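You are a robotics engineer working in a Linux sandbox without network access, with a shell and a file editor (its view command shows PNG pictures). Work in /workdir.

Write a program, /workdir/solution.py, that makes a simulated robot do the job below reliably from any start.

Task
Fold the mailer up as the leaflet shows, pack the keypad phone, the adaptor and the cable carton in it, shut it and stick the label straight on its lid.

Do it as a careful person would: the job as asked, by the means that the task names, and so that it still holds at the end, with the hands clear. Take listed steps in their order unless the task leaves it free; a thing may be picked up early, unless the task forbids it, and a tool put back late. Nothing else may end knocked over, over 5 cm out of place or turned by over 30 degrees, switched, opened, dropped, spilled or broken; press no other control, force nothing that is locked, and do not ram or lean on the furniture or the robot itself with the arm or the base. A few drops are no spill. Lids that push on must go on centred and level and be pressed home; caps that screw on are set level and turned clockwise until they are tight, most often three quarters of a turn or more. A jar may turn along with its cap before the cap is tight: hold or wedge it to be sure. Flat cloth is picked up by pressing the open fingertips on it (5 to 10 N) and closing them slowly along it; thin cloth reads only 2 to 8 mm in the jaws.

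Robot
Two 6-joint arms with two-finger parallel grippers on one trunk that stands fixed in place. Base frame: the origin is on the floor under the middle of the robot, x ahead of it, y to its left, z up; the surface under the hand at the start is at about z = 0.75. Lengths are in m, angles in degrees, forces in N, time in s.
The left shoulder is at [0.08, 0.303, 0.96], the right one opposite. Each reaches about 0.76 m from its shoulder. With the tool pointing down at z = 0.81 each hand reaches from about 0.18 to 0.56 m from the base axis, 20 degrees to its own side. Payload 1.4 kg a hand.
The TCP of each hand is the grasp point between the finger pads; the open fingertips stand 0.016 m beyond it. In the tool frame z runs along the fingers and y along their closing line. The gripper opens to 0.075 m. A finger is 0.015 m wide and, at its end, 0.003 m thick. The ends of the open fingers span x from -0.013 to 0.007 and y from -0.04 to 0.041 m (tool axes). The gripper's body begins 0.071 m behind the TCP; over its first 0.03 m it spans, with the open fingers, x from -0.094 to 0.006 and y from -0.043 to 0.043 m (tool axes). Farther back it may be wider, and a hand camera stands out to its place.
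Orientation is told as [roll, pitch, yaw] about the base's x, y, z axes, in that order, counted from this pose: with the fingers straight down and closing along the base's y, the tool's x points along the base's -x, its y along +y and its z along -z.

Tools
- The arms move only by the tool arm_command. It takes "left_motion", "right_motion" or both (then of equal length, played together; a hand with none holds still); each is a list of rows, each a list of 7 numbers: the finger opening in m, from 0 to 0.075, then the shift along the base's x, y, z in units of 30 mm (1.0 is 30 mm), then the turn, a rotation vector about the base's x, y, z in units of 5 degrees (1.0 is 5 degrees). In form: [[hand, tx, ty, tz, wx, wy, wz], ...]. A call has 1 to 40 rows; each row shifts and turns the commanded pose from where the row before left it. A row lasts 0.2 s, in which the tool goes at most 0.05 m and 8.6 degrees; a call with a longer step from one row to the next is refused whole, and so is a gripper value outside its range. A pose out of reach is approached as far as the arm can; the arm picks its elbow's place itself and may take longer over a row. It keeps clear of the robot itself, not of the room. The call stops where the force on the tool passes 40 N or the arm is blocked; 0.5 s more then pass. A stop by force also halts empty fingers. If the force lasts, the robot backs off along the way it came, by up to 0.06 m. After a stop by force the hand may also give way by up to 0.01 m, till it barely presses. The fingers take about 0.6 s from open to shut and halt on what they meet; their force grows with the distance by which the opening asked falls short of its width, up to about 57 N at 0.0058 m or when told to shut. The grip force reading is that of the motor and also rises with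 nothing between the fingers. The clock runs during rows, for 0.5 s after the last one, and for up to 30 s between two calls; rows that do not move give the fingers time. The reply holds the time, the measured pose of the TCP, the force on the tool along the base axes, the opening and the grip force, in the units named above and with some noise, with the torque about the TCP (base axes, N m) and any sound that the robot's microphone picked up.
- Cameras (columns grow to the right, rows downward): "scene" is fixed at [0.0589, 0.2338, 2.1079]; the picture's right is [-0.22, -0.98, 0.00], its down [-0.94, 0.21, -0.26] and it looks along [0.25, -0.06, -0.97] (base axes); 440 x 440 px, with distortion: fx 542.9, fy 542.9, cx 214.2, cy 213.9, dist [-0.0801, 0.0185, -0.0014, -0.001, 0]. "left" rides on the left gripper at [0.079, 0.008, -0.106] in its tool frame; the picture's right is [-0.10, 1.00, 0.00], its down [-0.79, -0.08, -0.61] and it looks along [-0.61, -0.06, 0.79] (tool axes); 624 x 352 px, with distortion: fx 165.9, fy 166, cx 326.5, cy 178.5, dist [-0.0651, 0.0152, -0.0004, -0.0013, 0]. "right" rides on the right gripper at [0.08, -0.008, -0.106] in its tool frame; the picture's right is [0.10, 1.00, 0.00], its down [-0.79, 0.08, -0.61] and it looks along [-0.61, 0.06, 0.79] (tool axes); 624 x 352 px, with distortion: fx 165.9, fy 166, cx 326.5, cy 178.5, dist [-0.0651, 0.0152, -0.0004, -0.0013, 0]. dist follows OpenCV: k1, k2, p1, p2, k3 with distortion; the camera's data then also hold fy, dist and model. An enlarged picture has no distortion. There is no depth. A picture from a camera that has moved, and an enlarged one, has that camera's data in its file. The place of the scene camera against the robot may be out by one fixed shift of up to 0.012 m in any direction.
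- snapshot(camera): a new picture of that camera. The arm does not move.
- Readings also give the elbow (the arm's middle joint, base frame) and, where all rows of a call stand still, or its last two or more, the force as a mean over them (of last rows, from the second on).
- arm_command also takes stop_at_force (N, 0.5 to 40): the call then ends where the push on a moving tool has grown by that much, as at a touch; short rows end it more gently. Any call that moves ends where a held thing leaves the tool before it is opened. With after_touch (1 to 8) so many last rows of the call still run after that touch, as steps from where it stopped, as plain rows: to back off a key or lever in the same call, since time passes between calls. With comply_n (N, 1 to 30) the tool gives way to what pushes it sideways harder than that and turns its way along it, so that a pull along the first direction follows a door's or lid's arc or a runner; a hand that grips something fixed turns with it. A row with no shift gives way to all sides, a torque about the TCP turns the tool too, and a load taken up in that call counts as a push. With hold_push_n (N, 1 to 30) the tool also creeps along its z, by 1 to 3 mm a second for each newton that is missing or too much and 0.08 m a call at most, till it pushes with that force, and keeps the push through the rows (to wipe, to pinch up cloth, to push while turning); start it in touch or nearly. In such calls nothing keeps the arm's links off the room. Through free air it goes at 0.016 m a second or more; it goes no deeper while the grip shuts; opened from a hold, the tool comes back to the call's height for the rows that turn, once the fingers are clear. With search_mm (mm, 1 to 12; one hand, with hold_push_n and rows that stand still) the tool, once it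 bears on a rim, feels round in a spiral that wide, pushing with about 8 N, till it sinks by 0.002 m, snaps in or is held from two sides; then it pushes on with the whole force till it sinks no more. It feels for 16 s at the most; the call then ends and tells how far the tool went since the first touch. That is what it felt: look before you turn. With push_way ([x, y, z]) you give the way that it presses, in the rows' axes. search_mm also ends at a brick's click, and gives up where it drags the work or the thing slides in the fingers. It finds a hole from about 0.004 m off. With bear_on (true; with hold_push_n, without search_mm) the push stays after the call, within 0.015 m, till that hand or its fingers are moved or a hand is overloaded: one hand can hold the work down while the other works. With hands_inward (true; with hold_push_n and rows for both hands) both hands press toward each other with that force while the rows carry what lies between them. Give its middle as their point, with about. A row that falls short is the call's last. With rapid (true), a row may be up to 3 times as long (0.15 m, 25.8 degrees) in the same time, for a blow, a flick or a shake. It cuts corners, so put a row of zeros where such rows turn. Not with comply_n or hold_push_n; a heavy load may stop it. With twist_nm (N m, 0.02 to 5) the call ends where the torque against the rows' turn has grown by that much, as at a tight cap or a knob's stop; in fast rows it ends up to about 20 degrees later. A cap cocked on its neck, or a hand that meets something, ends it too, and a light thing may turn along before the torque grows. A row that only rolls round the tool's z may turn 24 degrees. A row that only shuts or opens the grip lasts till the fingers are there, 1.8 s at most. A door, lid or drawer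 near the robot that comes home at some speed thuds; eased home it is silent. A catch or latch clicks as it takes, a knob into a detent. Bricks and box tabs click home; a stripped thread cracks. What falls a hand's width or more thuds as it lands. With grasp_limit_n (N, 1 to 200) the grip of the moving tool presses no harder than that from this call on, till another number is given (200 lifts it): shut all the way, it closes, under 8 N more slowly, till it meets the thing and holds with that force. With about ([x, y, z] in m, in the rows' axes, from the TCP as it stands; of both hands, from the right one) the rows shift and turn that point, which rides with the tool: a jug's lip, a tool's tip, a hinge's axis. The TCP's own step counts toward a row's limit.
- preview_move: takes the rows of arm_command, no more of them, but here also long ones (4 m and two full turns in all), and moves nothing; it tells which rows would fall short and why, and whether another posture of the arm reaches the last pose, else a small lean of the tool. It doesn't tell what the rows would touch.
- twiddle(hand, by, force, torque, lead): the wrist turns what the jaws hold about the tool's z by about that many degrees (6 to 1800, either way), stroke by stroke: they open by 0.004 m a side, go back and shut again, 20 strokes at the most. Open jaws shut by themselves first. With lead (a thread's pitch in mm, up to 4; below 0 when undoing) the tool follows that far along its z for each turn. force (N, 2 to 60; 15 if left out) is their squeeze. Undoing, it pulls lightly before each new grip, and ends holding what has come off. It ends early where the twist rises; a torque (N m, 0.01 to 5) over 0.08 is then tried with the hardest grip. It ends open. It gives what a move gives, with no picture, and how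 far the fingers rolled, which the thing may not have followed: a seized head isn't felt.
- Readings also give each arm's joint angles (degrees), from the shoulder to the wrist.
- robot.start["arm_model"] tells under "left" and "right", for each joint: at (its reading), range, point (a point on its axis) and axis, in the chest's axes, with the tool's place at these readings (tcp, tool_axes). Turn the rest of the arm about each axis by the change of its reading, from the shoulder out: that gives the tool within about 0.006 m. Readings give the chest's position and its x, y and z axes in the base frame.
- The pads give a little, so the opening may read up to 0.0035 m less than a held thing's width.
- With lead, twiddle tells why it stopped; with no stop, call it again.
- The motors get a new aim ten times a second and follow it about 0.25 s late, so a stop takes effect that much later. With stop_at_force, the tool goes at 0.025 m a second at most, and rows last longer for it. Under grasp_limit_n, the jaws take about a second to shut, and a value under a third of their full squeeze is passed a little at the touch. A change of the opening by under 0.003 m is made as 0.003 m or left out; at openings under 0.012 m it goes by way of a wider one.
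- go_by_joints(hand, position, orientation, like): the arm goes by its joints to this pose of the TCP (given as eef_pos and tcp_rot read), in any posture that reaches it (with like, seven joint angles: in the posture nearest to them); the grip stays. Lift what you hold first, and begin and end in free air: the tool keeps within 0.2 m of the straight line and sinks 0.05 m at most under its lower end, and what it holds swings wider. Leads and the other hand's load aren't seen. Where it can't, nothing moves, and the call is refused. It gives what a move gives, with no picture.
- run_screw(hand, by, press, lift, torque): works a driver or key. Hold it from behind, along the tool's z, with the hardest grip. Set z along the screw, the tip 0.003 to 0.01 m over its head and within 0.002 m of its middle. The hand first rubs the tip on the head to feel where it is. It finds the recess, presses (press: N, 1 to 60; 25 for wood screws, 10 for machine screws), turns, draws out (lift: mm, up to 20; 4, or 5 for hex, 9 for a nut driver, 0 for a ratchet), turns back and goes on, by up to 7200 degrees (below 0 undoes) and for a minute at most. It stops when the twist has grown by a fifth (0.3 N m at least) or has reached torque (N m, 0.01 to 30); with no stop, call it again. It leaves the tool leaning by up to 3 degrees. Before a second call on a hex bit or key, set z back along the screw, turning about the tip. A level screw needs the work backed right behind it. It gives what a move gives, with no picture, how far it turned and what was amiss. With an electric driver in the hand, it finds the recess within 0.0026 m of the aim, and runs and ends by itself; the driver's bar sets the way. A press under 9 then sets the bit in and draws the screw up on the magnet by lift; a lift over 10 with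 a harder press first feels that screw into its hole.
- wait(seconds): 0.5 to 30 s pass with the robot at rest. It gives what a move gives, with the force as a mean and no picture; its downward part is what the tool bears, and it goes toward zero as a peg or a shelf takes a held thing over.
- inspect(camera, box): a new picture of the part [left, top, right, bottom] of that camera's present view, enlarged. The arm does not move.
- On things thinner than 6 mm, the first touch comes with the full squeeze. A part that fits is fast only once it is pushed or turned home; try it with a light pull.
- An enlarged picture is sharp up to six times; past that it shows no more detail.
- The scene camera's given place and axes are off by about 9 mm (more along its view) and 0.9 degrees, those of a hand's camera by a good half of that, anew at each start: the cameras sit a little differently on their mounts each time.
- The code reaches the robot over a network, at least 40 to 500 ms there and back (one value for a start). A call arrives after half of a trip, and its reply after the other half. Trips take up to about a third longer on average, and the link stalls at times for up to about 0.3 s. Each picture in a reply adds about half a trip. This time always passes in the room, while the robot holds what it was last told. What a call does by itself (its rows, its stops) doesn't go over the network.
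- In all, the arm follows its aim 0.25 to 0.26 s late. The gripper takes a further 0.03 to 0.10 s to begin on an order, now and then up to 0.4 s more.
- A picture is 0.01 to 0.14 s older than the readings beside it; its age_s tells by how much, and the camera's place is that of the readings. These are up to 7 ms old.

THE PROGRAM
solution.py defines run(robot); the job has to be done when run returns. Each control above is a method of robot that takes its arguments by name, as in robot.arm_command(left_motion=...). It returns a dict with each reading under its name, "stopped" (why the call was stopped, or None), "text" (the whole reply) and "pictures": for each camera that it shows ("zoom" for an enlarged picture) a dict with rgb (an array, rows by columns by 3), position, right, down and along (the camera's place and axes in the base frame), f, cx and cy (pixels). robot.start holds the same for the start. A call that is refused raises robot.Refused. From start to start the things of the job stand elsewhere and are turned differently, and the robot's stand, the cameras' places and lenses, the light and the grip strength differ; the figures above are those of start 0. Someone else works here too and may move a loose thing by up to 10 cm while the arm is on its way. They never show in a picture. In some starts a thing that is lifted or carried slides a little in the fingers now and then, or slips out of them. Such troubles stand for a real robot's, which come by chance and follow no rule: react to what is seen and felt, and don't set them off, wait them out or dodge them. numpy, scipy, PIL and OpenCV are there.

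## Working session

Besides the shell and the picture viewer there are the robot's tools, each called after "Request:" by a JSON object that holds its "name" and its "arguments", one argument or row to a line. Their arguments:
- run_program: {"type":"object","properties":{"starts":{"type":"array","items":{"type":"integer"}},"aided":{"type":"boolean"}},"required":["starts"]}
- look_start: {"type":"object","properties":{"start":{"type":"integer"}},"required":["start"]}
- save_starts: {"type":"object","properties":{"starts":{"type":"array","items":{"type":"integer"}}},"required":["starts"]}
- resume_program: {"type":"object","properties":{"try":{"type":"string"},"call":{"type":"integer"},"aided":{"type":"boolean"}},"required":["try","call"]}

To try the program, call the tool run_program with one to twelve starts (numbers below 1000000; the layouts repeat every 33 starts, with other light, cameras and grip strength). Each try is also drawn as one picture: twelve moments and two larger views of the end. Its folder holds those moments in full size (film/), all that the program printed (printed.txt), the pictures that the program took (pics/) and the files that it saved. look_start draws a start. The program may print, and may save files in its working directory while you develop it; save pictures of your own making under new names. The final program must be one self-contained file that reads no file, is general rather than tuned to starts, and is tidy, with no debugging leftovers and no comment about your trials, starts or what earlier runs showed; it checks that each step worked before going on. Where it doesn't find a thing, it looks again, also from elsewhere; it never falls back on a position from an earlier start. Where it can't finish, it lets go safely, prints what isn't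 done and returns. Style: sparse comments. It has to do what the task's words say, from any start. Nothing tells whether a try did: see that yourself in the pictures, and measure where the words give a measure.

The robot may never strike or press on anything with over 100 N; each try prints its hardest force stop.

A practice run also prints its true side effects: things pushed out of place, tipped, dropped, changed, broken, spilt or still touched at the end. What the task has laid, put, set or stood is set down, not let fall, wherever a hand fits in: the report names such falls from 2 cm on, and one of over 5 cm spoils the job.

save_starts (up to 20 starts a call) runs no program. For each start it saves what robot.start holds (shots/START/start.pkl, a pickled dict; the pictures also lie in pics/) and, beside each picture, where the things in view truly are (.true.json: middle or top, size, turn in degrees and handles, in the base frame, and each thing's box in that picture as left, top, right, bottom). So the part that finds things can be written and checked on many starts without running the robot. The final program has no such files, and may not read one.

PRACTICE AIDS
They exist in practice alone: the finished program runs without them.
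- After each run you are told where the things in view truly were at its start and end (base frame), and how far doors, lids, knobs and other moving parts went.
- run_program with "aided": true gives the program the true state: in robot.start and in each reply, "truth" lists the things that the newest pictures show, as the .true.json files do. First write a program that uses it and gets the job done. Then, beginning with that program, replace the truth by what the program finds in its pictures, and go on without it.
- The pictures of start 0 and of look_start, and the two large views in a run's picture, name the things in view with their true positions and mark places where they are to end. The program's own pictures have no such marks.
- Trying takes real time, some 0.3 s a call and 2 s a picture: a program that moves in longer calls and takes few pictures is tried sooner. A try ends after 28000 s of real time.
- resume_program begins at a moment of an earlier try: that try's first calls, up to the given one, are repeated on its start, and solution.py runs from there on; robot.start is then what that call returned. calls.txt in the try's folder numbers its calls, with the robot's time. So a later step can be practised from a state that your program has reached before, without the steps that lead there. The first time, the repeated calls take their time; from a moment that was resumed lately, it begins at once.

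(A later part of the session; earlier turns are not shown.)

View /workdir/view/m1.png

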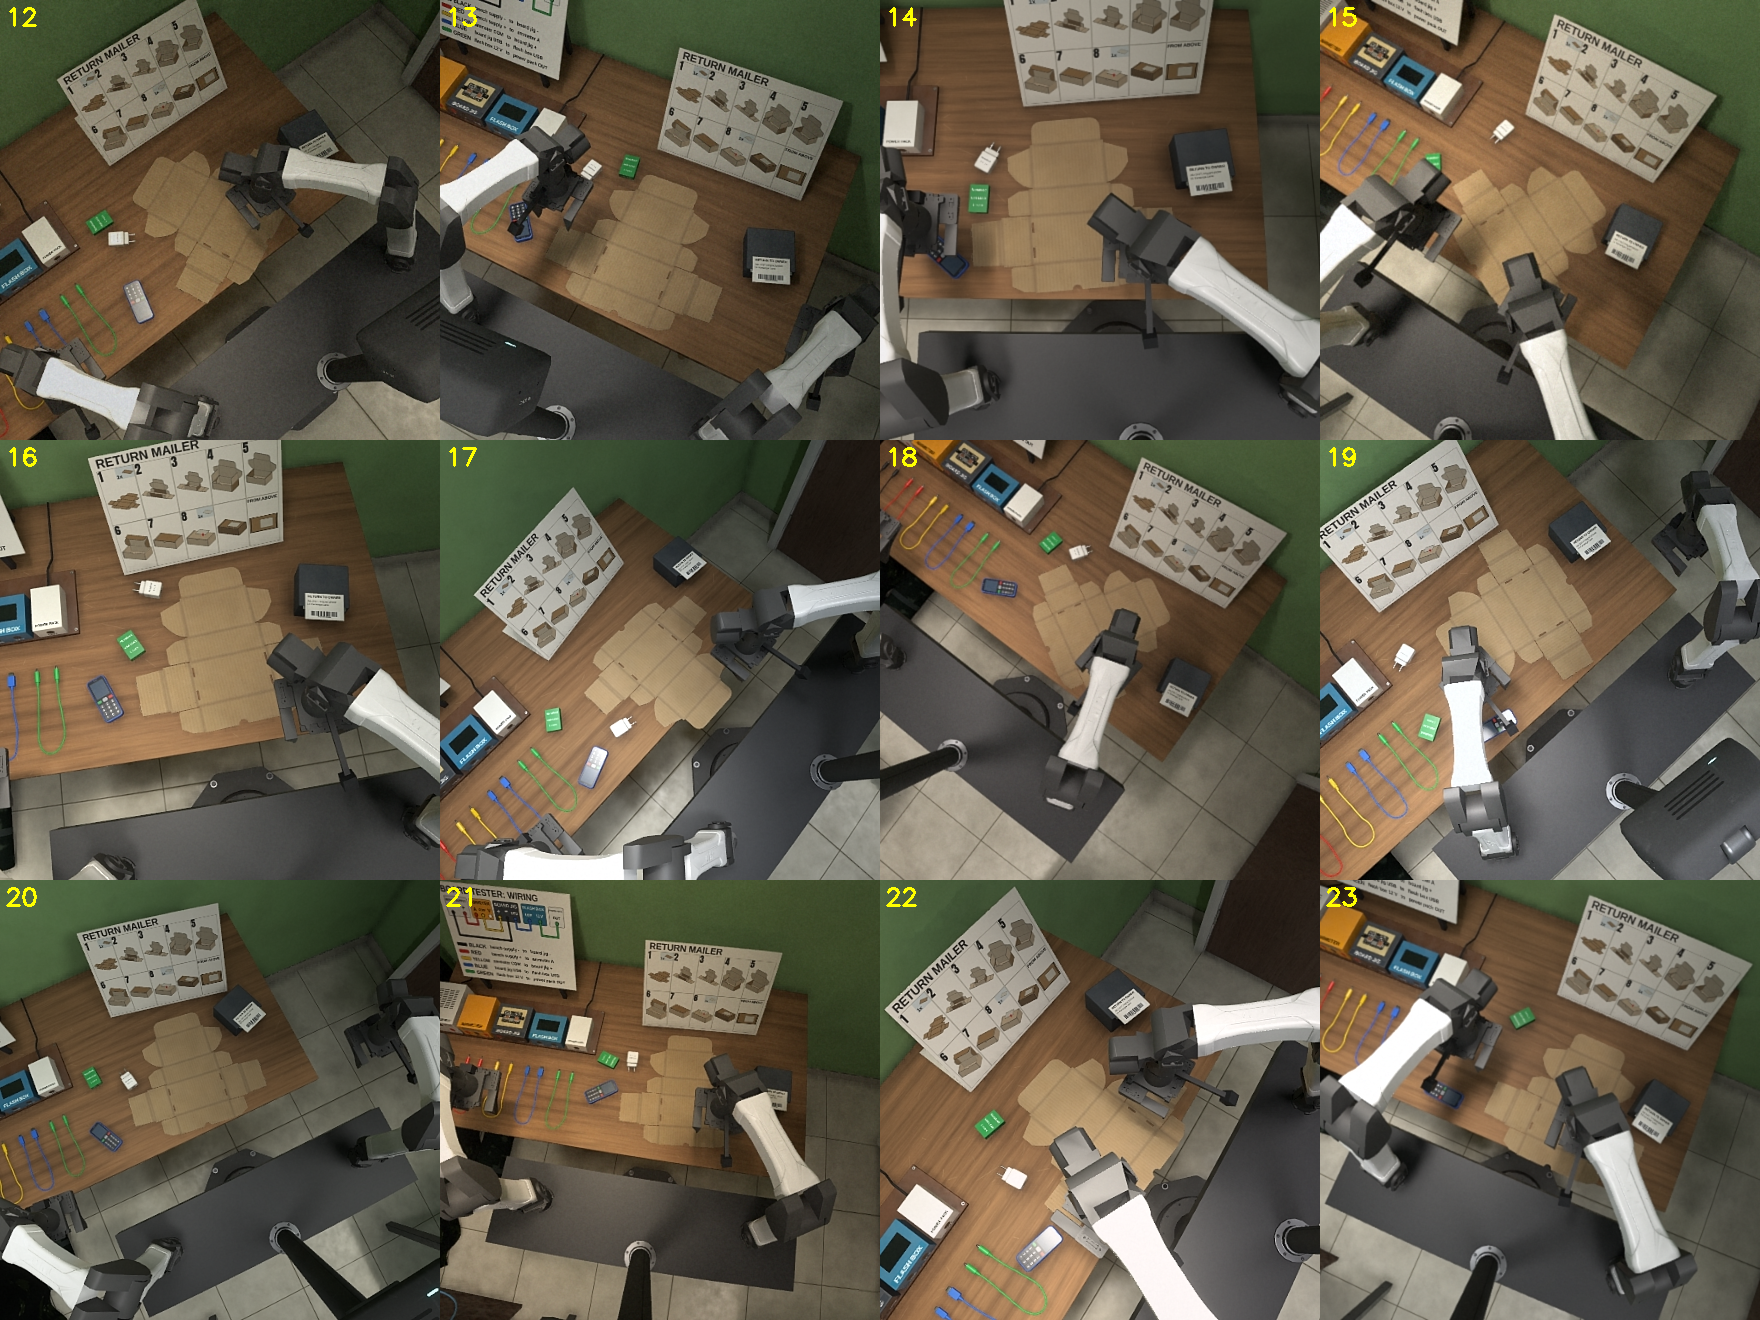

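```bash
cd /workdir; ls -R runs/003_start3; cat runs/003_start3/calls.txt; head -c 3000 runs/003_start3/printed.txt; python3 - <<'E'
import cv2,glob,numpy as np
fs=sorted(glob.glob('/workdir/runs/003_start3/pics/*zoom*.png'))
print(fs)
ims=[cv2.resize(cv2.imread(f),(660,660),interpolation=cv2.INTER_CUBIC) for f in fs]
cv2.imwrite('/workdir/view/a.png',np.vstack([np.hstack(ims[:3]),np.hstack(ims[3:6])]))
E
```

```text
runs/003_start3:
calls.txt
film
film.png
pics
printed.txt
solution.py

runs/003_start3/film:
00_0s.png
01_0s.png
02_0s.png
03_0s.png
04_0s.png
05_0s.png
06_0s.png
07_0s.png
08_0s.png
09_3s.png
10_3s.png
11_3s.png

runs/003_start3/pics:
000_left.json
000_left.png
000_right.json
000_right.png
000_scene.json
000_scene.png
001_scene.json
001_scene.png
002_zoom.json
002_zoom.png
003_zoom.json
003_zoom.png
004_zoom.json
004_zoom.png
005_zoom.json
005_zoom.png
006_zoom.json
006_zoom.png
007_zoom.json
007_zoom.png
1 0.2 s snapshot
2 0.6 s inspect
3 1.2 s inspect
4 1.6 s inspect
5 2.1 s inspect
6 2.6 s inspect
7 3.1 s inspect
[{"name": "mailer", "centre": [0.424, -0.012, 0.751], "size": [0.191, 0.108, 0.003], "yaw": -90.0, "tilt": 0, "foot_top_z": [0.75, 0.753]}, {"name": "keypad phone", "centre": [0.419, 0.319, 0.758], "size": [0.047, 0.108, 0.017], "yaw": 101.0, "tilt": 0, "foot_top_z": [0.75, 0.767]}, {"name": "mailer inside", "top": [0.428, -0.012, 0.753], "size": [0.147, 0.081], "yaw": -90.0}, {"name": "adaptor", "centre": [0.715, 0.196, 0.761], "size": [0.038, 0.072, 0.023], "yaw": -148.0, "tilt": 0, "foot_top_z": [0.75, 0.773]}, {"name": "cable carton", "centre": [0.555, 0.261, 0.759], "size": [0.042, 0.064, 0.018], "yaw": -12.0, "tilt": 0, "foot_top_z": [0.75, 0.768]}, {"name": "label", "centre": [0.509, -0.29, 0.825], "size": [0.09, 0.064, 0.0], "yaw": -117.0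, "tilt": 0, "foot_top_z": [0.825, 0.826]}, {"name": "blue lead", "centre": [0.403, 0.513, 0.752], "corners": [[0.491, 0.537, 0.754], [0.334, 0.531, 0.752], [0.332, 0.493, 0.752], [0.491, 0.489, 0.755]], "top_z": 0.755}, {"name": "green lead", "centre": [0.403, 0.401, 0.752], "corners": [[0.491, 0.425, 0.756], [0.334, 0.422, 0.752], [0.334, 0.386, 0.752], [0.491, 0.377, 0.756]], "top_z": 0.756}, {"name": "mailer right inner wall", "centre": [0.426, -0.209, 0.751], "handles": [[0.426, -0.232, 0.751]], "moves": "turns", "axis": [-1.0, -0.01, 0.0], "pivot": [0.425, -0.177, 0.751], "now": 0.0, "shut_open": [90.0, 0.0]}, {"name": "label feeder", "centre": [0.554, -0.314, 0.787], "size": [0.12, 0.118, 0.075], "yaw": -117.0, "tilt": 0, "foot_top_z": [0.75, 0.825]}, {"name": "blue plug", "centre": [0.511, 0.489, 0.755], "size": [0.017, 0.01, 0.045], "yaw": -90.0, "tilt": 90, "foot_top_z": [0.75, 0.76]}, {"name": "blue plug", "centre": [0.51, 0.537, 0.754], "size": [0.013, 0.009, 0.042], "yaw": -90.0, "tilt": 90, "foot_top_z": [0.75, 0.759]}, {"name": "green plug", "centre": [0.512, 0.425, 0.756], "size": [0.012, 0.012, 0.046], "yaw": -90.0, "tilt": 90, "foot_top_z": [0.75, 0.762]}, {"name": "yellow plug", "centre": [0.514, 0.599, 0.755], "size": [0.011, 0.011, 0.05], "yaw": -90.0, "tilt": 90, "foot_top_z": [0.748, 0.762]}, {"name": "green plug", "centre": [0.512, 0.377, 0.756], "size": [0.012, 0.012, 0.046], "yaw": -90.0, "tilt": 90, "foot_top_z": [0.75, 0.762]}, {"name": "mailer right wall top", "centre": [0.425, -0.174, 0.751], "moves": "turns", "axis": [-1.0, -0.01, 0.0], "pivot": [0.425, -0.171, 0.751], "now": 0.0, "shut_open": [90.0, 0.0]}]
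['Refused', 'start']
taken
[{"name": "mailer", "centre": [0.424, -0.012, 0.751], "size": [0.191, 0.108, 0.003], "yaw": -90.0, "tilt": 0, "foot_top_z": [0.75, 0.753]}, {"name": "keypad phone", "centre": [0.419, 0.319, 0.758], "size": [0.047, 0.108, 0.017], "yaw": 101.0, "tilt": 0, "foot_top_z": [0.75, 0.767]}, {"name": "mailer inside", "top": [0.428, -0.012, 0.753], "size": [0.147, 0.081], "yaw": -90.0}, {"name": "adaptor", "centre": [0.715, 0.196, 0.761], "size": [0.038, 0.072, 0.023], "yaw": -148.0, "tilt": 0, "foot_top_z": [0.75, 0.773]}, {"name": "cable carton", "centr['/workdir/runs/003_start3/pics/002_zoom.png', '/workdir/runs/003_start3/pics/003_zoom.png', '/workdir/runs/003_start3/pics/004_zoom.png', '/workdir/runs/003_start3/pics/005_zoom.png', '/workdir/runs/003_start3/pics/006_zoom.png', '/workdir/runs/003_start3/pics/007_zoom.png']
```

View /workdir/view/a.png

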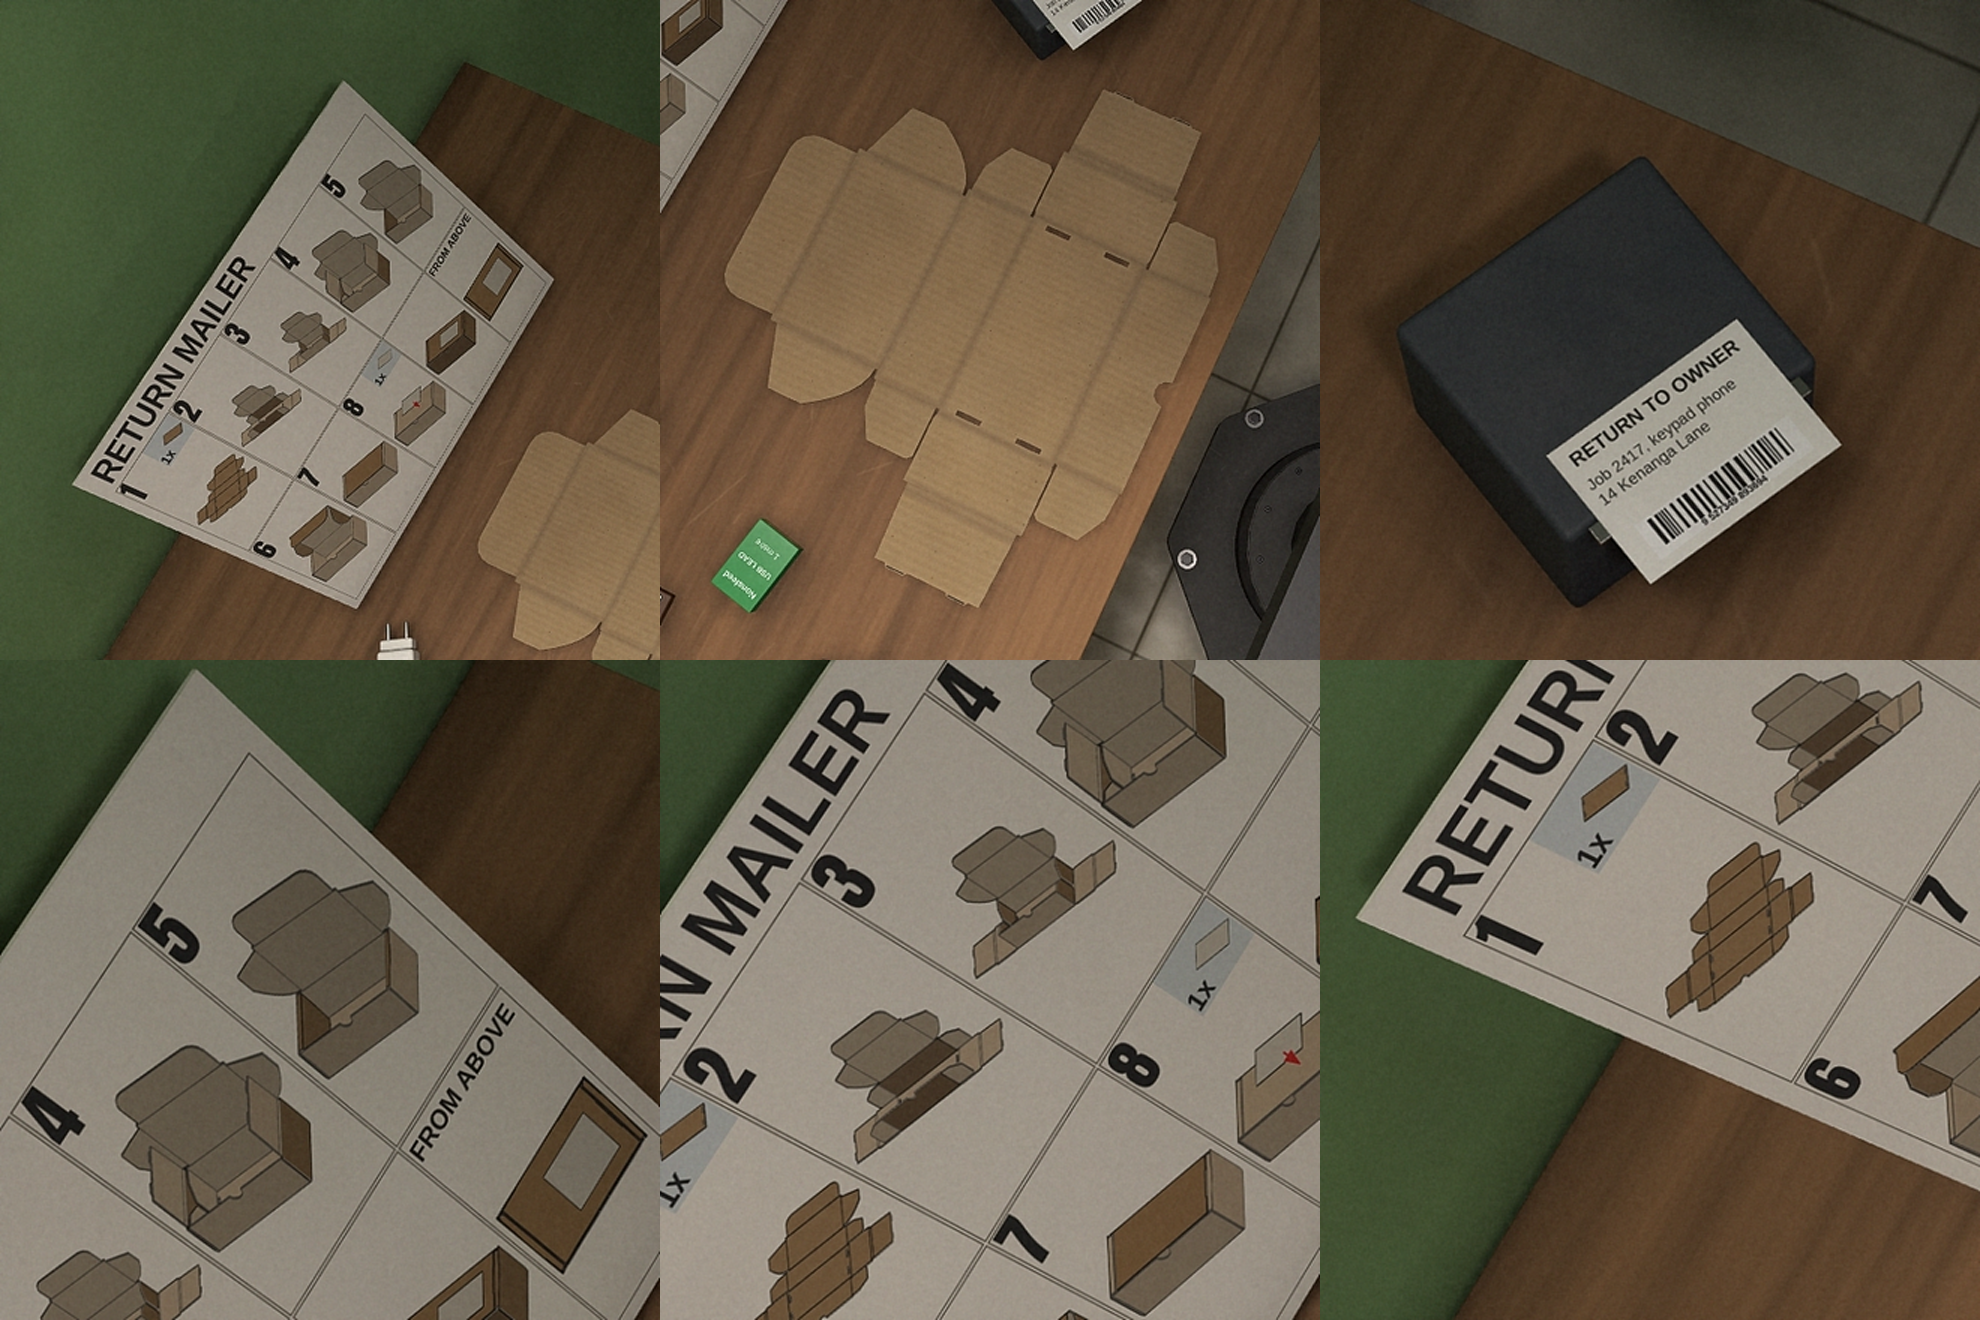

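```bash
cd /workdir; cat > solution.py <<'E'
import numpy as np, cv2, json
def run(robot):
    r=robot.arm_command(right_motion=[[0.075,0,-1.5,0,0,0,0]]*7)
    print(r['text'], list(r['pictures']))
    for y in (5,65):
        for x in (95,155,215):
            r=robot.inspect(camera='scene',box=[x,y,x+75,y+75])
    for y in (120,210):
        for x in (125,225):
            r=robot.inspect(camera='scene',box=[x,y,x+105,y+105])
E
```

```text
(no output)
```

Request:
{"name": "run_program", "arguments": {
  "starts": [16]
}}

```text
start 16: the program ran to its end; ended at 4 s after 11 calls; force stops 0; side effects: none; picture: runs/004_start16/film.png
truly, at the start (base frame, m): mailer middle [0.442, 0.01, 0.751], turned -86.0 degrees; keypad phone middle [0.434, 0.315, 0.758], turned -68.0 degrees; mailer inside top [0.446, 0.01, 0.753], turned -86.0 degrees; adaptor middle [0.695, 0.184, 0.761], turned -19.0 degrees; cable carton middle [0.554, 0.24, 0.759], turned -63.0 degrees; label middle [0.554, -0.224, 0.825], turned -102.0 degrees; mailer right front ear middle [0.365, -0.112, 0.751], turned to -0.0 degrees (shut 90.0, open 0.0); green lead middle [0.403, 0.451, 0.752]; blue lead middle [0.403, 0.563, 0.752]; mailer front wall middle [0.357, 0.004, 0.751], turned to 0.0 degrees (shut 90.0, open 0.0); mailer right outer wall middle [0.45, -0.118, 0.751], turned to -0.0 degrees (shut 90.0, open 0.0); mailer right wall top middle [0.452, -0.153, 0.751], turned to 0.0 degrees (shut 90.0, open 0.0); mailer right inner wall middle [0.454, -0.187, 0.751], turned to 0.0 degrees (shut 90.0, open 0.0); mailer left front ear middle [0.351, 0.12, 0.751], turned to -0.0 degrees (shut 90.0, open 0.0); green plug middle [0.512, 0.475, 0.756], turned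 -90.0 degrees; blue plug middle [0.511, 0.539, 0.755], turned -90.0 degrees
truly, at the end (base frame, m): mailer middle [0.442, 0.01, 0.751], turned -86.0 degrees; keypad phone middle [0.434, 0.315, 0.758], turned -68.0 degrees; mailer inside top [0.446, 0.01, 0.753], turned -86.0 degrees; adaptor middle [0.695, 0.184, 0.761], turned -19.0 degrees; cable carton middle [0.554, 0.24, 0.759], turned -63.0 degrees; label middle [0.554, -0.224, 0.825], turned -102.0 degrees; green lead middle [0.403, 0.451, 0.752]; blue lead middle [0.403, 0.563, 0.752]; green plug middle [0.512, 0.475, 0.756], turned -90.0 degrees; blue plug middle [0.511, 0.539, 0.755], turned -90.0 degrees; green plug middle [0.512, 0.427, 0.756], turned -90.0 degrees; blue plug middle [0.51, 0.587, 0.754], turned -90.0 degrees; mailer right inner wall middle [0.454, -0.187, 0.751], turned to 0.0 degrees (shut 90.0, open 0.0); yellow plug middle [0.514, 0.649, 0.755], turned -90.0 degrees; mailer right front ear middle [0.365, -0.112, 0.751], turned to -0.0 degrees (shut 90.0, open 0.0); mailer right wall top middle [0.452, -0.153, 0.751], turned to 0.0 degrees (shut 90.0, open 0.0)
truly, parts that move: mailer right front ear turns from 90 (shut) to 0 (open) degrees: -0 at the start, -0 to -0 on the way, -0 at the end; mailer front wall turns from 90 (shut) to 0 (open) degrees: 0 at the start, 0 to 0 on the way, 0 at the end; mailer right outer wall turns from 90 (shut) to 0 (open) degrees: -0 at the start, -0 to -0 on the way, -0 at the end; mailer right wall top turns from 90 (shut) to 0 (open) degrees: 0 at the start, 0 to 0 on the way, 0 at the end; mailer right inner wall turns from 90 (shut) to 0 (open) degrees: 0 at the start, 0 to 0 on the way, 0 at the end; mailer left front ear turns from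 90 (shut) to 0 (open) degrees: -0 at the start, -0 to -0 on the way, -0 at the end
clock: 2.0
left_eef_pos: [0.2362, 0.4907, 0.9635]
left_tcp_rot: [0.8, 0.2, 0.4]
left_contact_force: [0.2, 1.0, 0.9]
left_torque: [0.0, -0.01, -0.03]
left_width: 0.0749
left_grasp_force: 0.2
left_joint angles: [-40.6, 4.1, 0.0, 104.1, 71.4, 90.7, -40.2]
left_elbow: [0.0891, 0.325, 1.2231]
right_eef_pos: [0.2546, -0.4035, 0.9995]
right_tcp_rot: [0.3, 0.0, 0.1]
right_contact_force: [-1.1, 1.0, -2.1]
right_torque: [-0.04, -0.02, -0.05]
right_width: 0.0749
right_grasp_force: 0.0
right_joint angles: [-23.6, -2.4, 0.0, 102.5, 80.1, 89.7, -23.7]
right_elbow: [0.0682, -0.304, 1.224]
right joints allow a turn about the tool's z of: [150.0, -90.0]
chest position: [0.0001, 0.0001, 0.9601]
chest axes: [[1.0, 0.0, 0.0], [0.0, 1.0, 0.0], [0.0, 0.0, 1.0]] []
```

```bash
cd /workdir; python3 - <<'E'
import cv2,glob,numpy as np
fs=sorted(glob.glob('/workdir/runs/004_start16/pics/*zoom*.png'))
ims=[cv2.resize(cv2.imread(f),(660,660),interpolation=cv2.INTER_CUBIC) for f in fs]
cv2.imwrite('/workdir/view/a.png',np.vstack([np.hstack(ims[:3]),np.hstack(ims[3:6])]))
cv2.imwrite('/workdir/view/b.png',np.vstack([np.hstack(ims[6:8]),np.hstack(ims[8:10])]))
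E
```

```text
(no output)
```

View /workdir/view/a.png

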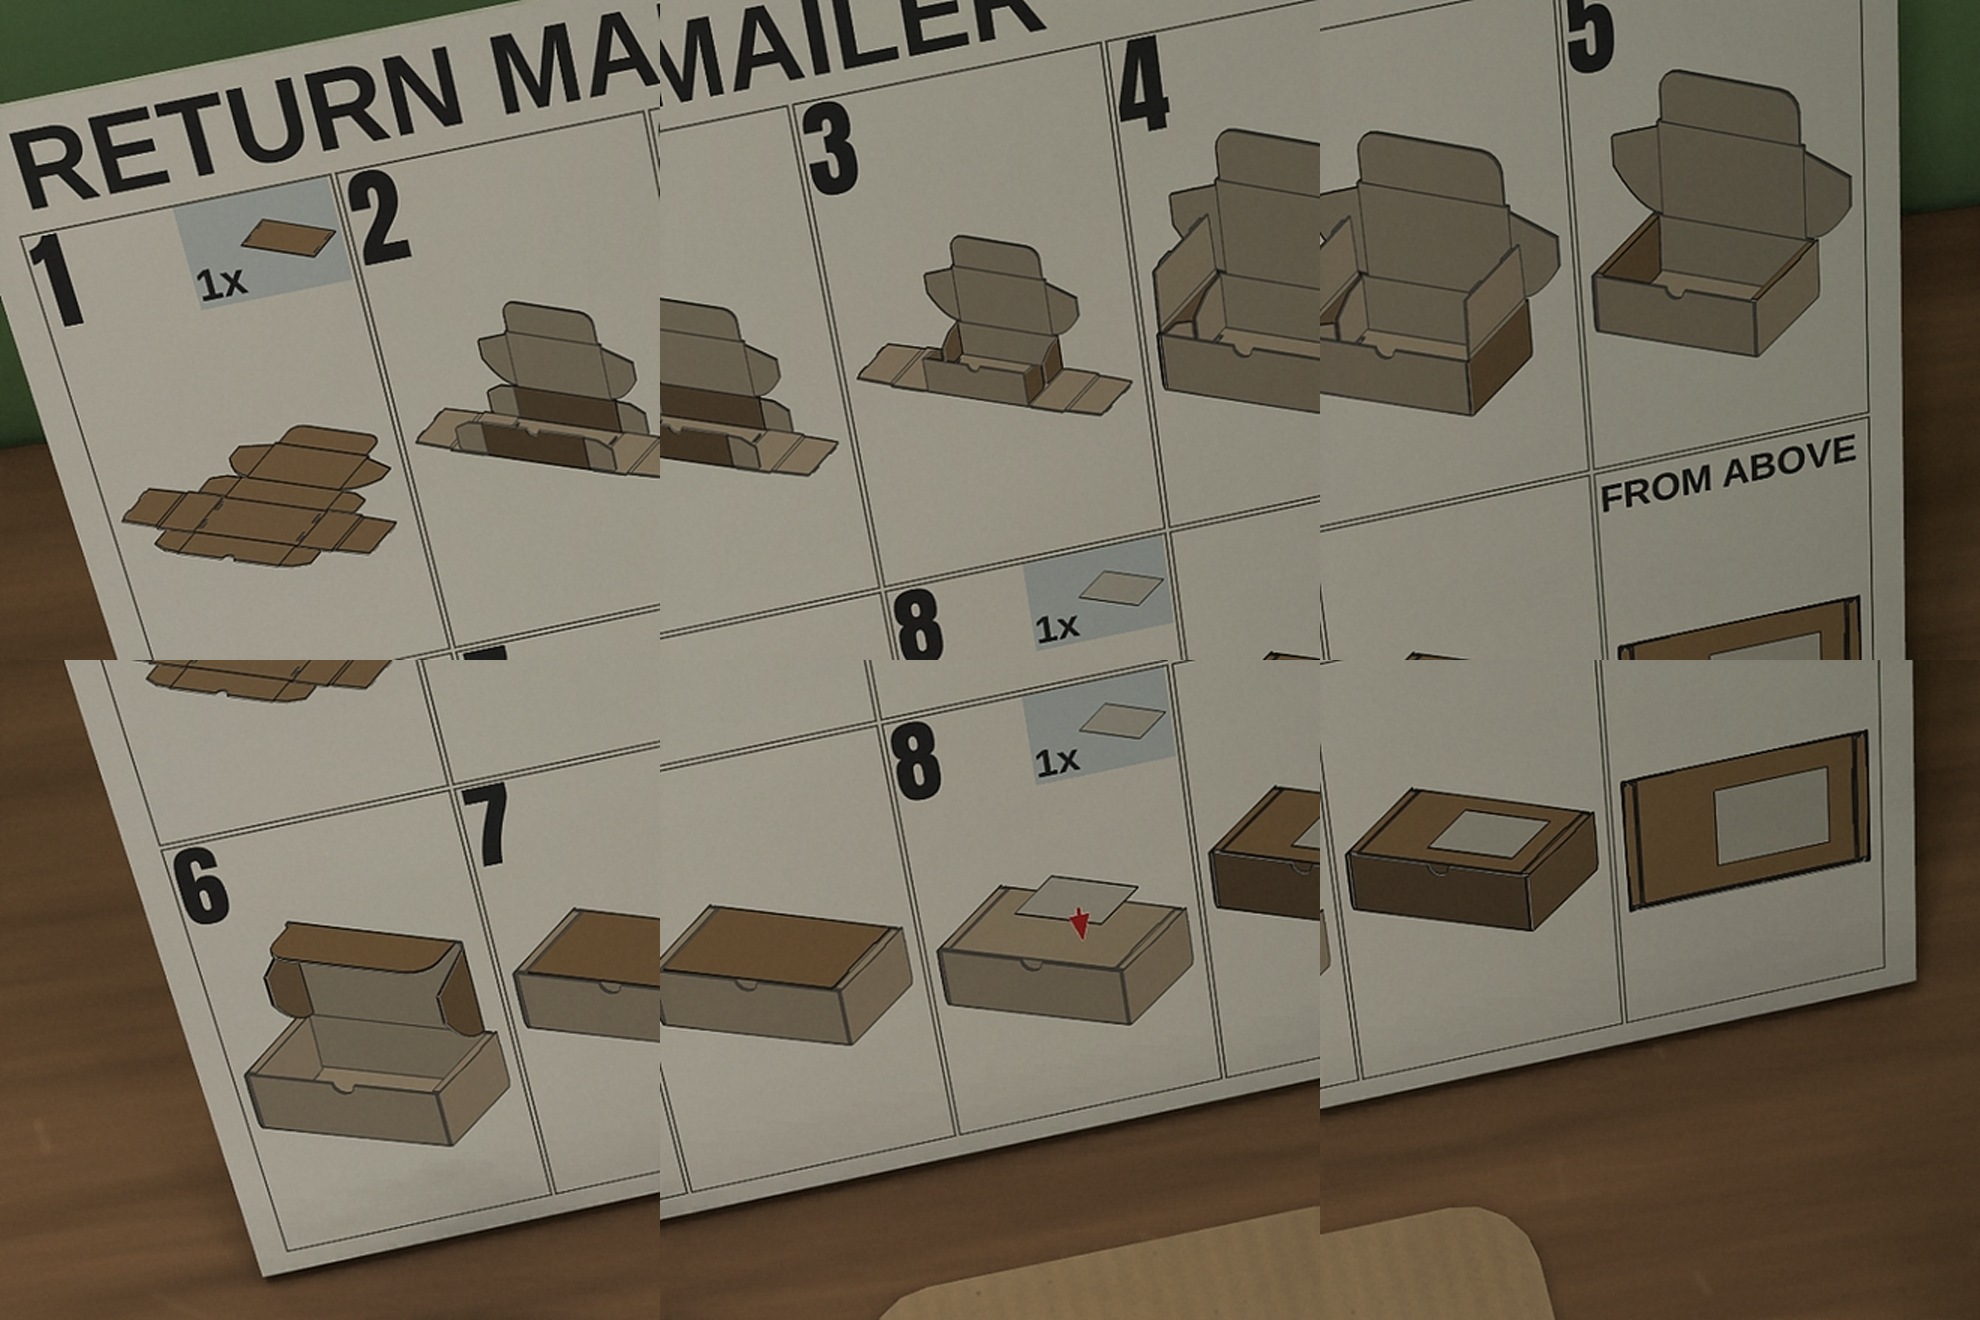

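View /workdir/runs/004_start16/film.png

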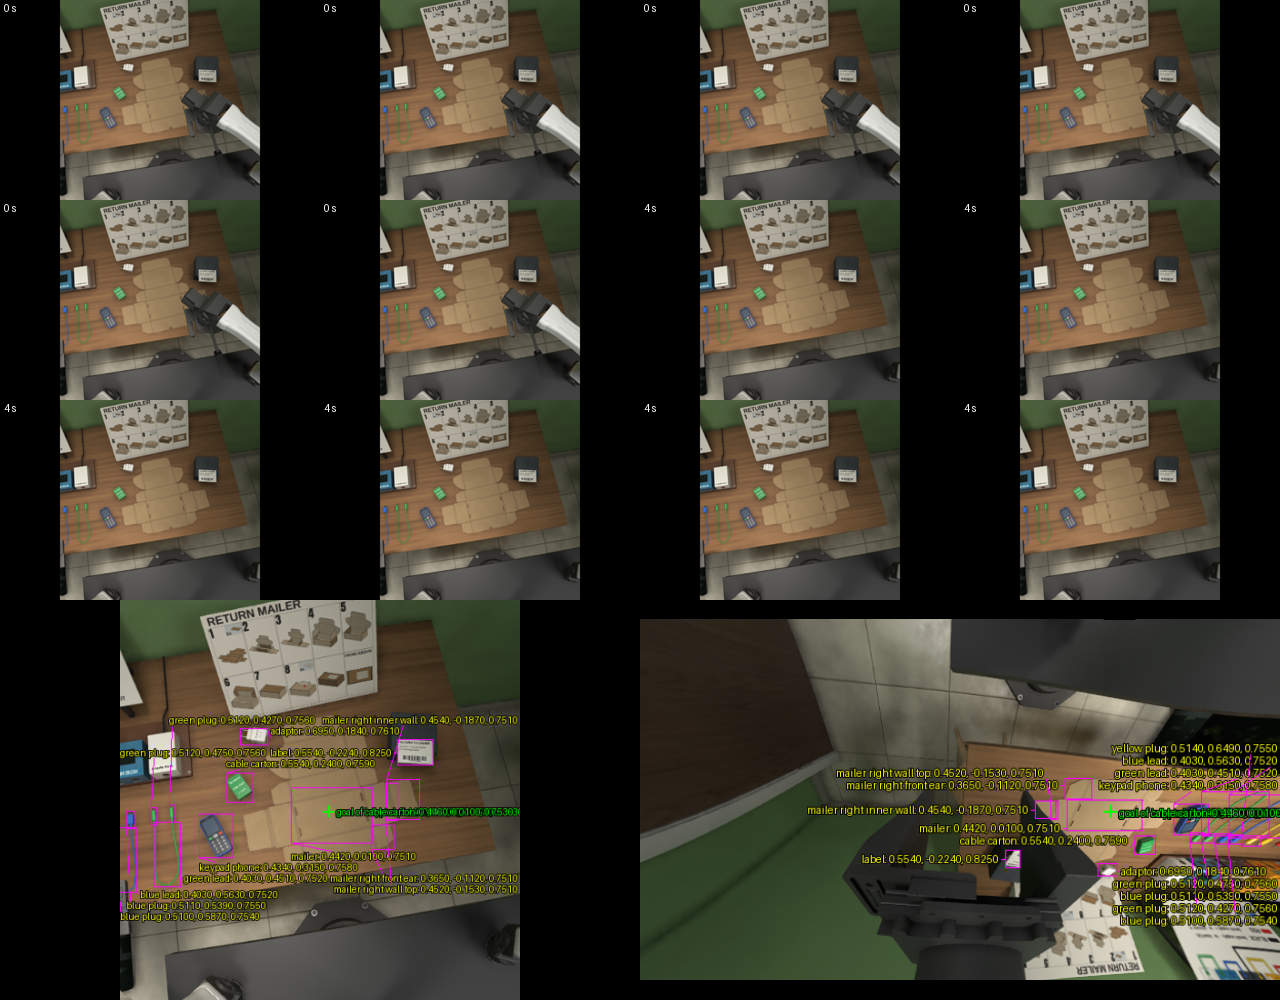

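```bash
cd /workdir; python3 - <<'E'
import json,numpy as np,collections
P=collections.defaultdict(list)
for i in range(33):
    d={}
    for c in ['scene','left','right']:
        for t in json.load(open(f'/workdir/shots/{i}/pics/000_{c}.true.json'))['things']:
            d[t['name']]=t
    m=d['mailer']; a=np.radians(m['yaw']+90)
    R=np.array([[np.cos(a),np.sin(a),0],[-np.sin(a),np.cos(a),0],[0,0,1]])
    for n,t in d.items():
        if n.startswith('mailer ') and 'pivot' in t:
            c=np.array(m['centre'])
            P[n].append(np.r_[R@(np.array(t['centre'])-c),R@(np.array(t['pivot'])-c),R@(np.array(t.get('handles',[t['centre']])[0])-c),t['now'],t['shut_open']])
np.set_printoptions(precision=4,suppress=True,linewidth=200)
for n in sorted(P): print(n,len(P[n]),np.mean(P[n],0))
E
cat > tools/geo.py <<'E'
import numpy as np, cv2, json, glob
def load(p):
    c=json.load(open(p[:-4]+'.json'))
    c['rgb']=cv2.imread(p)[:,:,::-1]
    for k in ('position','right','down','along'): c[k]=np.array(c[k],float)
    return c
def project(c,P):
    P=np.asarray(P,float)-c['position']
    z=P@c['along']; x=P@c['right']/z; y=P@c['down']/z
    if c.get('dist') is not None:
        k1,k2,p1,p2,k3=c['dist']; r=x*x+y*y; s=1+k1*r+k2*r*r+k3*r**3
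        x,y=x*s+2*p1*x*y+p2*(r+2*x*x),y*s+p1*(r+2*y*y)+2*p2*x*y
    return np.stack([c['f']*x+c['cx'],c.get('fy',c['f'])*y+c['cy']],-1)
def ortho(c,o,ang,ur,vr,res,z):
    # image: up = +u (ahead), left = +v
    u=np.arange(ur[1],ur[0],-res); v=np.arange(vr[1],vr[0],-res)
    U,V=np.meshgrid(u,v,indexing='ij')
    ca,sa=np.cos(ang),np.sin(ang)
    P=np.stack([o[0]+U*ca-V*sa,o[1]+U*sa+V*ca,0*U+z],-1)
    q=project(c,P).astype(np.float32)
    im=cv2.remap(np.ascontiguousarray(c['rgb']),q[...,0],q[...,1],cv2.INTER_CUBIC)
    h,w=c['rgb'].shape[:2]
    return im,(q[...,0]>1)&(q[...,0]<w-2)&(q[...,1]>1)&(q[...,1]<h-2)
E
python3 - <<'E'
import sys; sys.path.insert(0,'/workdir/tools')
from geo import *
fs=sorted(glob.glob('/workdir/runs/004_start16/pics/*zoom*.png'))[6:]
out=None
for f in fs:
    im,m=ortho(load(f),(0.442,0.01),np.radians(4),(-0.14,0.32),(-0.25,0.25),0.0004,0.753)
    if out is None: out=np.zeros_like(im)
    out[m]=im[m]
cv2.imwrite('/workdir/view/a.png',out[:,:,::-1])
E
```

```text
mailer back wall 18 [ 0.0857 -0.      0.      0.054  -0.      0.      0.0857 -0.      0.      0.     90.      0.    ]
mailer front wall 28 [-0.0851  0.0001  0.     -0.054   0.0001  0.     -0.0851  0.0001  0.      0.     90.      0.    ]
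mailer left back ear 8 [ 0.084   0.1161  0.      0.0863  0.0925  0.      0.0803  0.1342  0.      0.     90.      0.    ]
mailer left front ear 27 [-0.0841  0.1162  0.     -0.0861  0.0924  0.     -0.0802  0.1345  0.      0.     90.      0.    ]
mailer left inner wall 21 [-0.0003  0.1966  0.     -0.0002  0.1656  0.     -0.0003  0.2198  0.      0.     90.      0.    ]
mailer left lid wing 5 [ 0.1696  0.1071  0.      0.1679  0.0841  0.      0.1803  0.13    0.      0.     90.      0.    ]
mailer left outer wall 23 [-0.0001  0.1275  0.     -0.      0.0959  0.     -0.0001  0.1275  0.      0.     90.      0.    ]
mailer left wall top 20 [-0.      0.1624  0.     -0.0001  0.1588  0.     -0.      0.1624  0.      0.     90.      0.    ]
mailer lid 4 [ 0.1696 -0.0011  0.      0.1171 -0.001   0.      0.1696 -0.0011  0.      0.     90.      0.    ]
mailer right back ear 19 [ 0.0841 -0.1162  0.      0.0862 -0.0923  0.      0.0802 -0.1343  0.      0.     90.      0.    ]
mailer right front ear 26 [-0.084  -0.1161  0.     -0.0863 -0.0923  0.     -0.0803 -0.1342  0.      0.     90.      0.    ]
mailer right inner wall 24 [ 0.     -0.1966  0.      0.0001 -0.1656  0.     -0.     -0.2198  0.      0.     90.      0.    ]
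mailer right lid wing 6 [ 0.169  -0.1086  0.      0.1673 -0.0855  0.      0.1793 -0.1315  0.      0.     90.      0.    ]
mailer right outer wall 27 [-0.     -0.1274  0.      0.0001 -0.0957  0.     -0.     -0.1274  0.      0.     90.      0.    ]
mailer right wall top 28 [ 0.0001 -0.1623  0.      0.0001 -0.1588  0.      0.0001 -0.1623  0.      0.     90.      0.    ]
mailer tuck flap 4 [ 0.2494 -0.0017  0.      0.2215 -0.0014  0.      0.2693 -0.0017  0.      0.     90.      0.    ]
```

View /workdir/view/a.png

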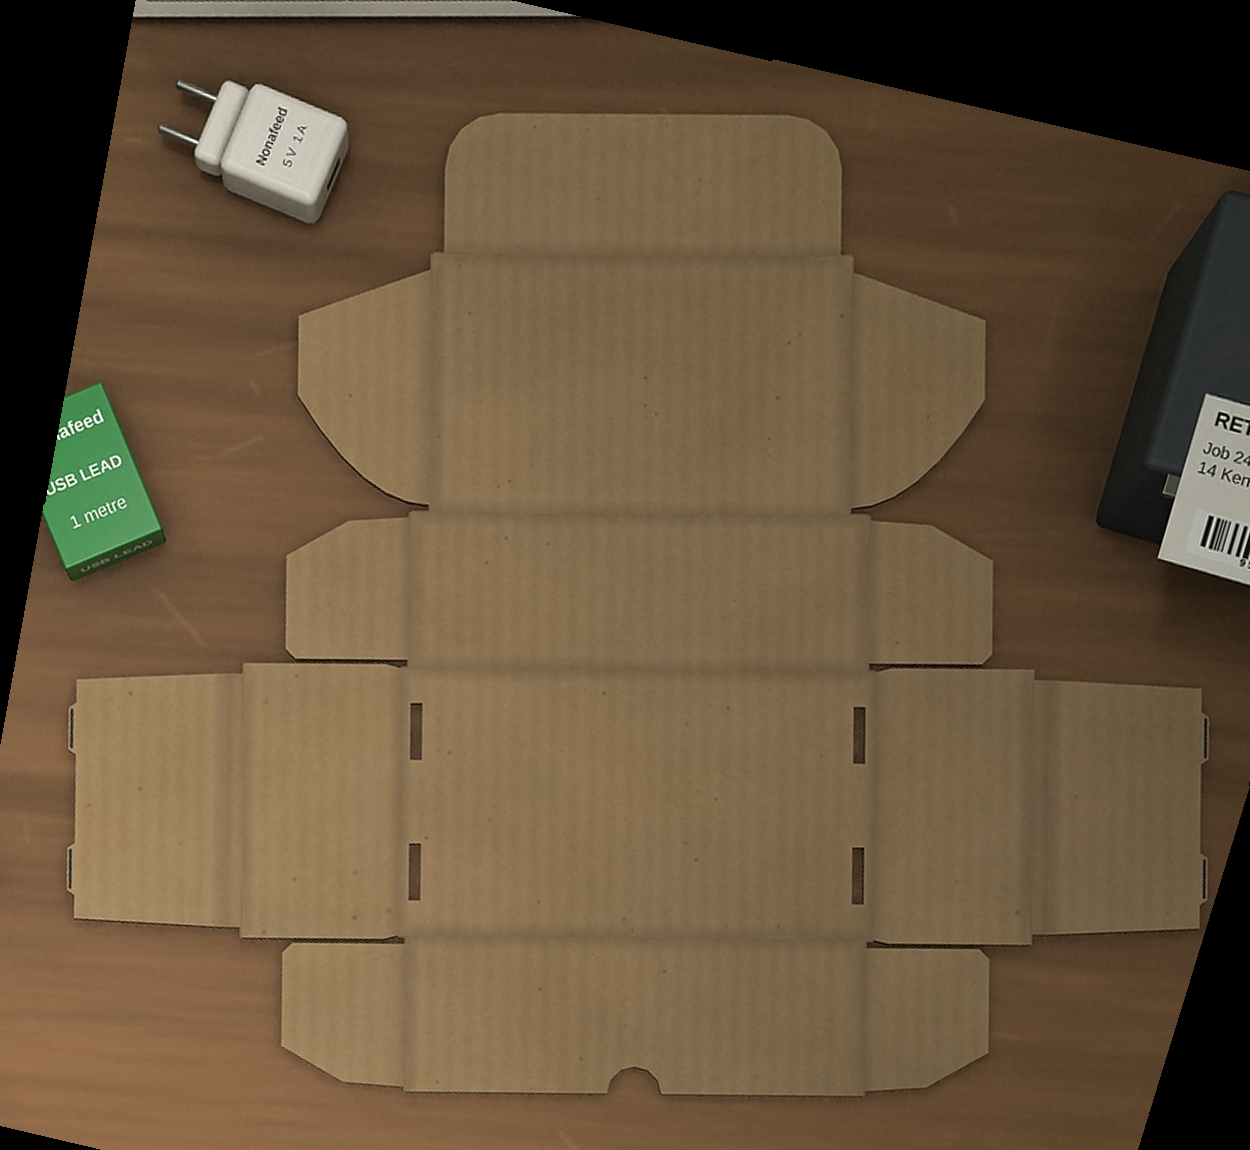

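```bash
cd /workdir; which gcc g++ cc clang; python3 -c "import matplotlib" ; python3 -c "import numba"
cat > lib.py <<'E'
import numpy as np, cv2, json
from scipy.spatial.transform import Rotation as Rot
np.set_printoptions(precision=4,suppress=True,linewidth=200)
R0=np.diag([-1.,1,-1])
def rpy(r,p,y): return Rot.from_euler('xyz',[r,p,y],degrees=True).as_matrix()@R0
def pose(r,h): return np.array(r[h+'_eef_pos']),rpy(*r[h+'_tcp_rot'])
def rows(p0,Ra,p1,Rb,w,n=None,v=0.04,a=8.):
    d=np.array(p1)-p0; rv=Rot.from_matrix(Rb@Ra.T).as_rotvec(degrees=True)
    n=n or max(1,int(np.ceil(np.linalg.norm(d)/v)),int(np.ceil(np.linalg.norm(rv)/a)))
    return [[w,*(d/n/0.03),*(rv/n/5)]]*n
def show(r,h):
    print(h,r['clock'],r[h+'_eef_pos'],r[h+'_tcp_rot'],'F',r[h+'_contact_force'],'w',r[h+'_width'],r[h+'_joint angles'],r['stopped'])
E
cat > solution.py <<'E'
from lib import *
def run(robot):
    r=robot.start
    h='right'
    show(r,h)
    for i in range(3):
        r=robot.arm_command(right_motion=[[0.075,0,0,0,0,0,0]]); show(r,h)
    p,R=pose(r,h)
    print('to .3 -.1 .85')
    r=robot.arm_command(right_motion=rows(p,R,[0.35,-0.1,0.85],rpy(0,0,0),0.075)); show(r,h)
    for i in range(3):
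        r=robot.arm_command(right_motion=[[0.075,0,0,0,0,0,0]]); show(r,h)
    for ax in range(3):
      for s in (1,1,1,1,-1,-1,-1,-1):
        row=[0.075,0,0,0,0,0,0]; row[1+ax]=s*0.1
        r=robot.arm_command(right_motion=[row]); print(ax,s,end=' ');show(r,h)
    print(r['text'])
    r=robot.arm_command(left_motion=[[0.075,0,0,0,0,0,0]]); show(r,h)
    r=robot.wait(seconds=2); show(r,h)
    p,R=pose(r,h)
    r=robot.arm_command(right_motion=rows(p,R,[0.4,0.0,0.95],rpy(0,0,45),0.075)); show(r,h)
    p,R=pose(r,h)
    # horizontal, pointing to +y, closing along z
    Rh=np.array([[-1,0,0],[0,0,1],[0,1,0.]])
    print(robot.preview_move(right_motion=rows(p,R,[0.35,0.1,0.95],Rh,0.075))['text'])
    r=robot.arm_command(right_motion=rows(p,R,[0.35,0.1,0.95],Rh,0.075)); show(r,h)
    def zoom():
        c=robot.start['pictures']['scene']
        P=np.array(r['right_eef_pos'])-pose(r,h)[1][:,2]*0.06-c['position']
        x=c['f']*(P@c['right'])/(P@c['along'])+c['cx'];y=c['f']*(P@c['down'])/(P@c['along'])+c['cy']
        robot.inspect(camera='scene',box=[int(x-55),int(y-55),int(x+55),int(y+55)])
    zoom()
    p,R=pose(r,h)
    Rh=np.array([[0,-1,0],[0,0,1],[-1,0,0.]])
    r=robot.arm_command(right_motion=rows(p,R,[0.35,0.1,0.95],Rh,0.075)); show(r,h)
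    zoom()
    robot.snapshot(camera='right')
    r=robot.arm_command(right_motion=[[0.0,0,0,0,0,0,0]]*3); show(r,h)
    zoom()
    robot.snapshot(camera='right')
    robot.snapshot(camera='scene')
E
```

```text
which: no gcc in (/usr/local/sbin:/usr/local/bin:/usr/sbin:/usr/bin:/sbin:/bin)
which: no g++ in (/usr/local/sbin:/usr/local/bin:/usr/sbin:/usr/bin:/sbin:/bin)
which: no cc in (/usr/local/sbin:/usr/local/bin:/usr/sbin:/usr/bin:/sbin:/bin)
which: no clang in (/usr/local/sbin:/usr/local/bin:/usr/sbin:/usr/bin:/sbin:/bin)
Traceback (most recent call last):
  File "<string>", line 1, in <module>
    import matplotlib
ModuleNotFoundError: No module named 'matplotlib'
Traceback (most recent call last):
  File "<string>", line 1, in <module>
    import numba
ModuleNotFoundError: No module named 'numba'
```

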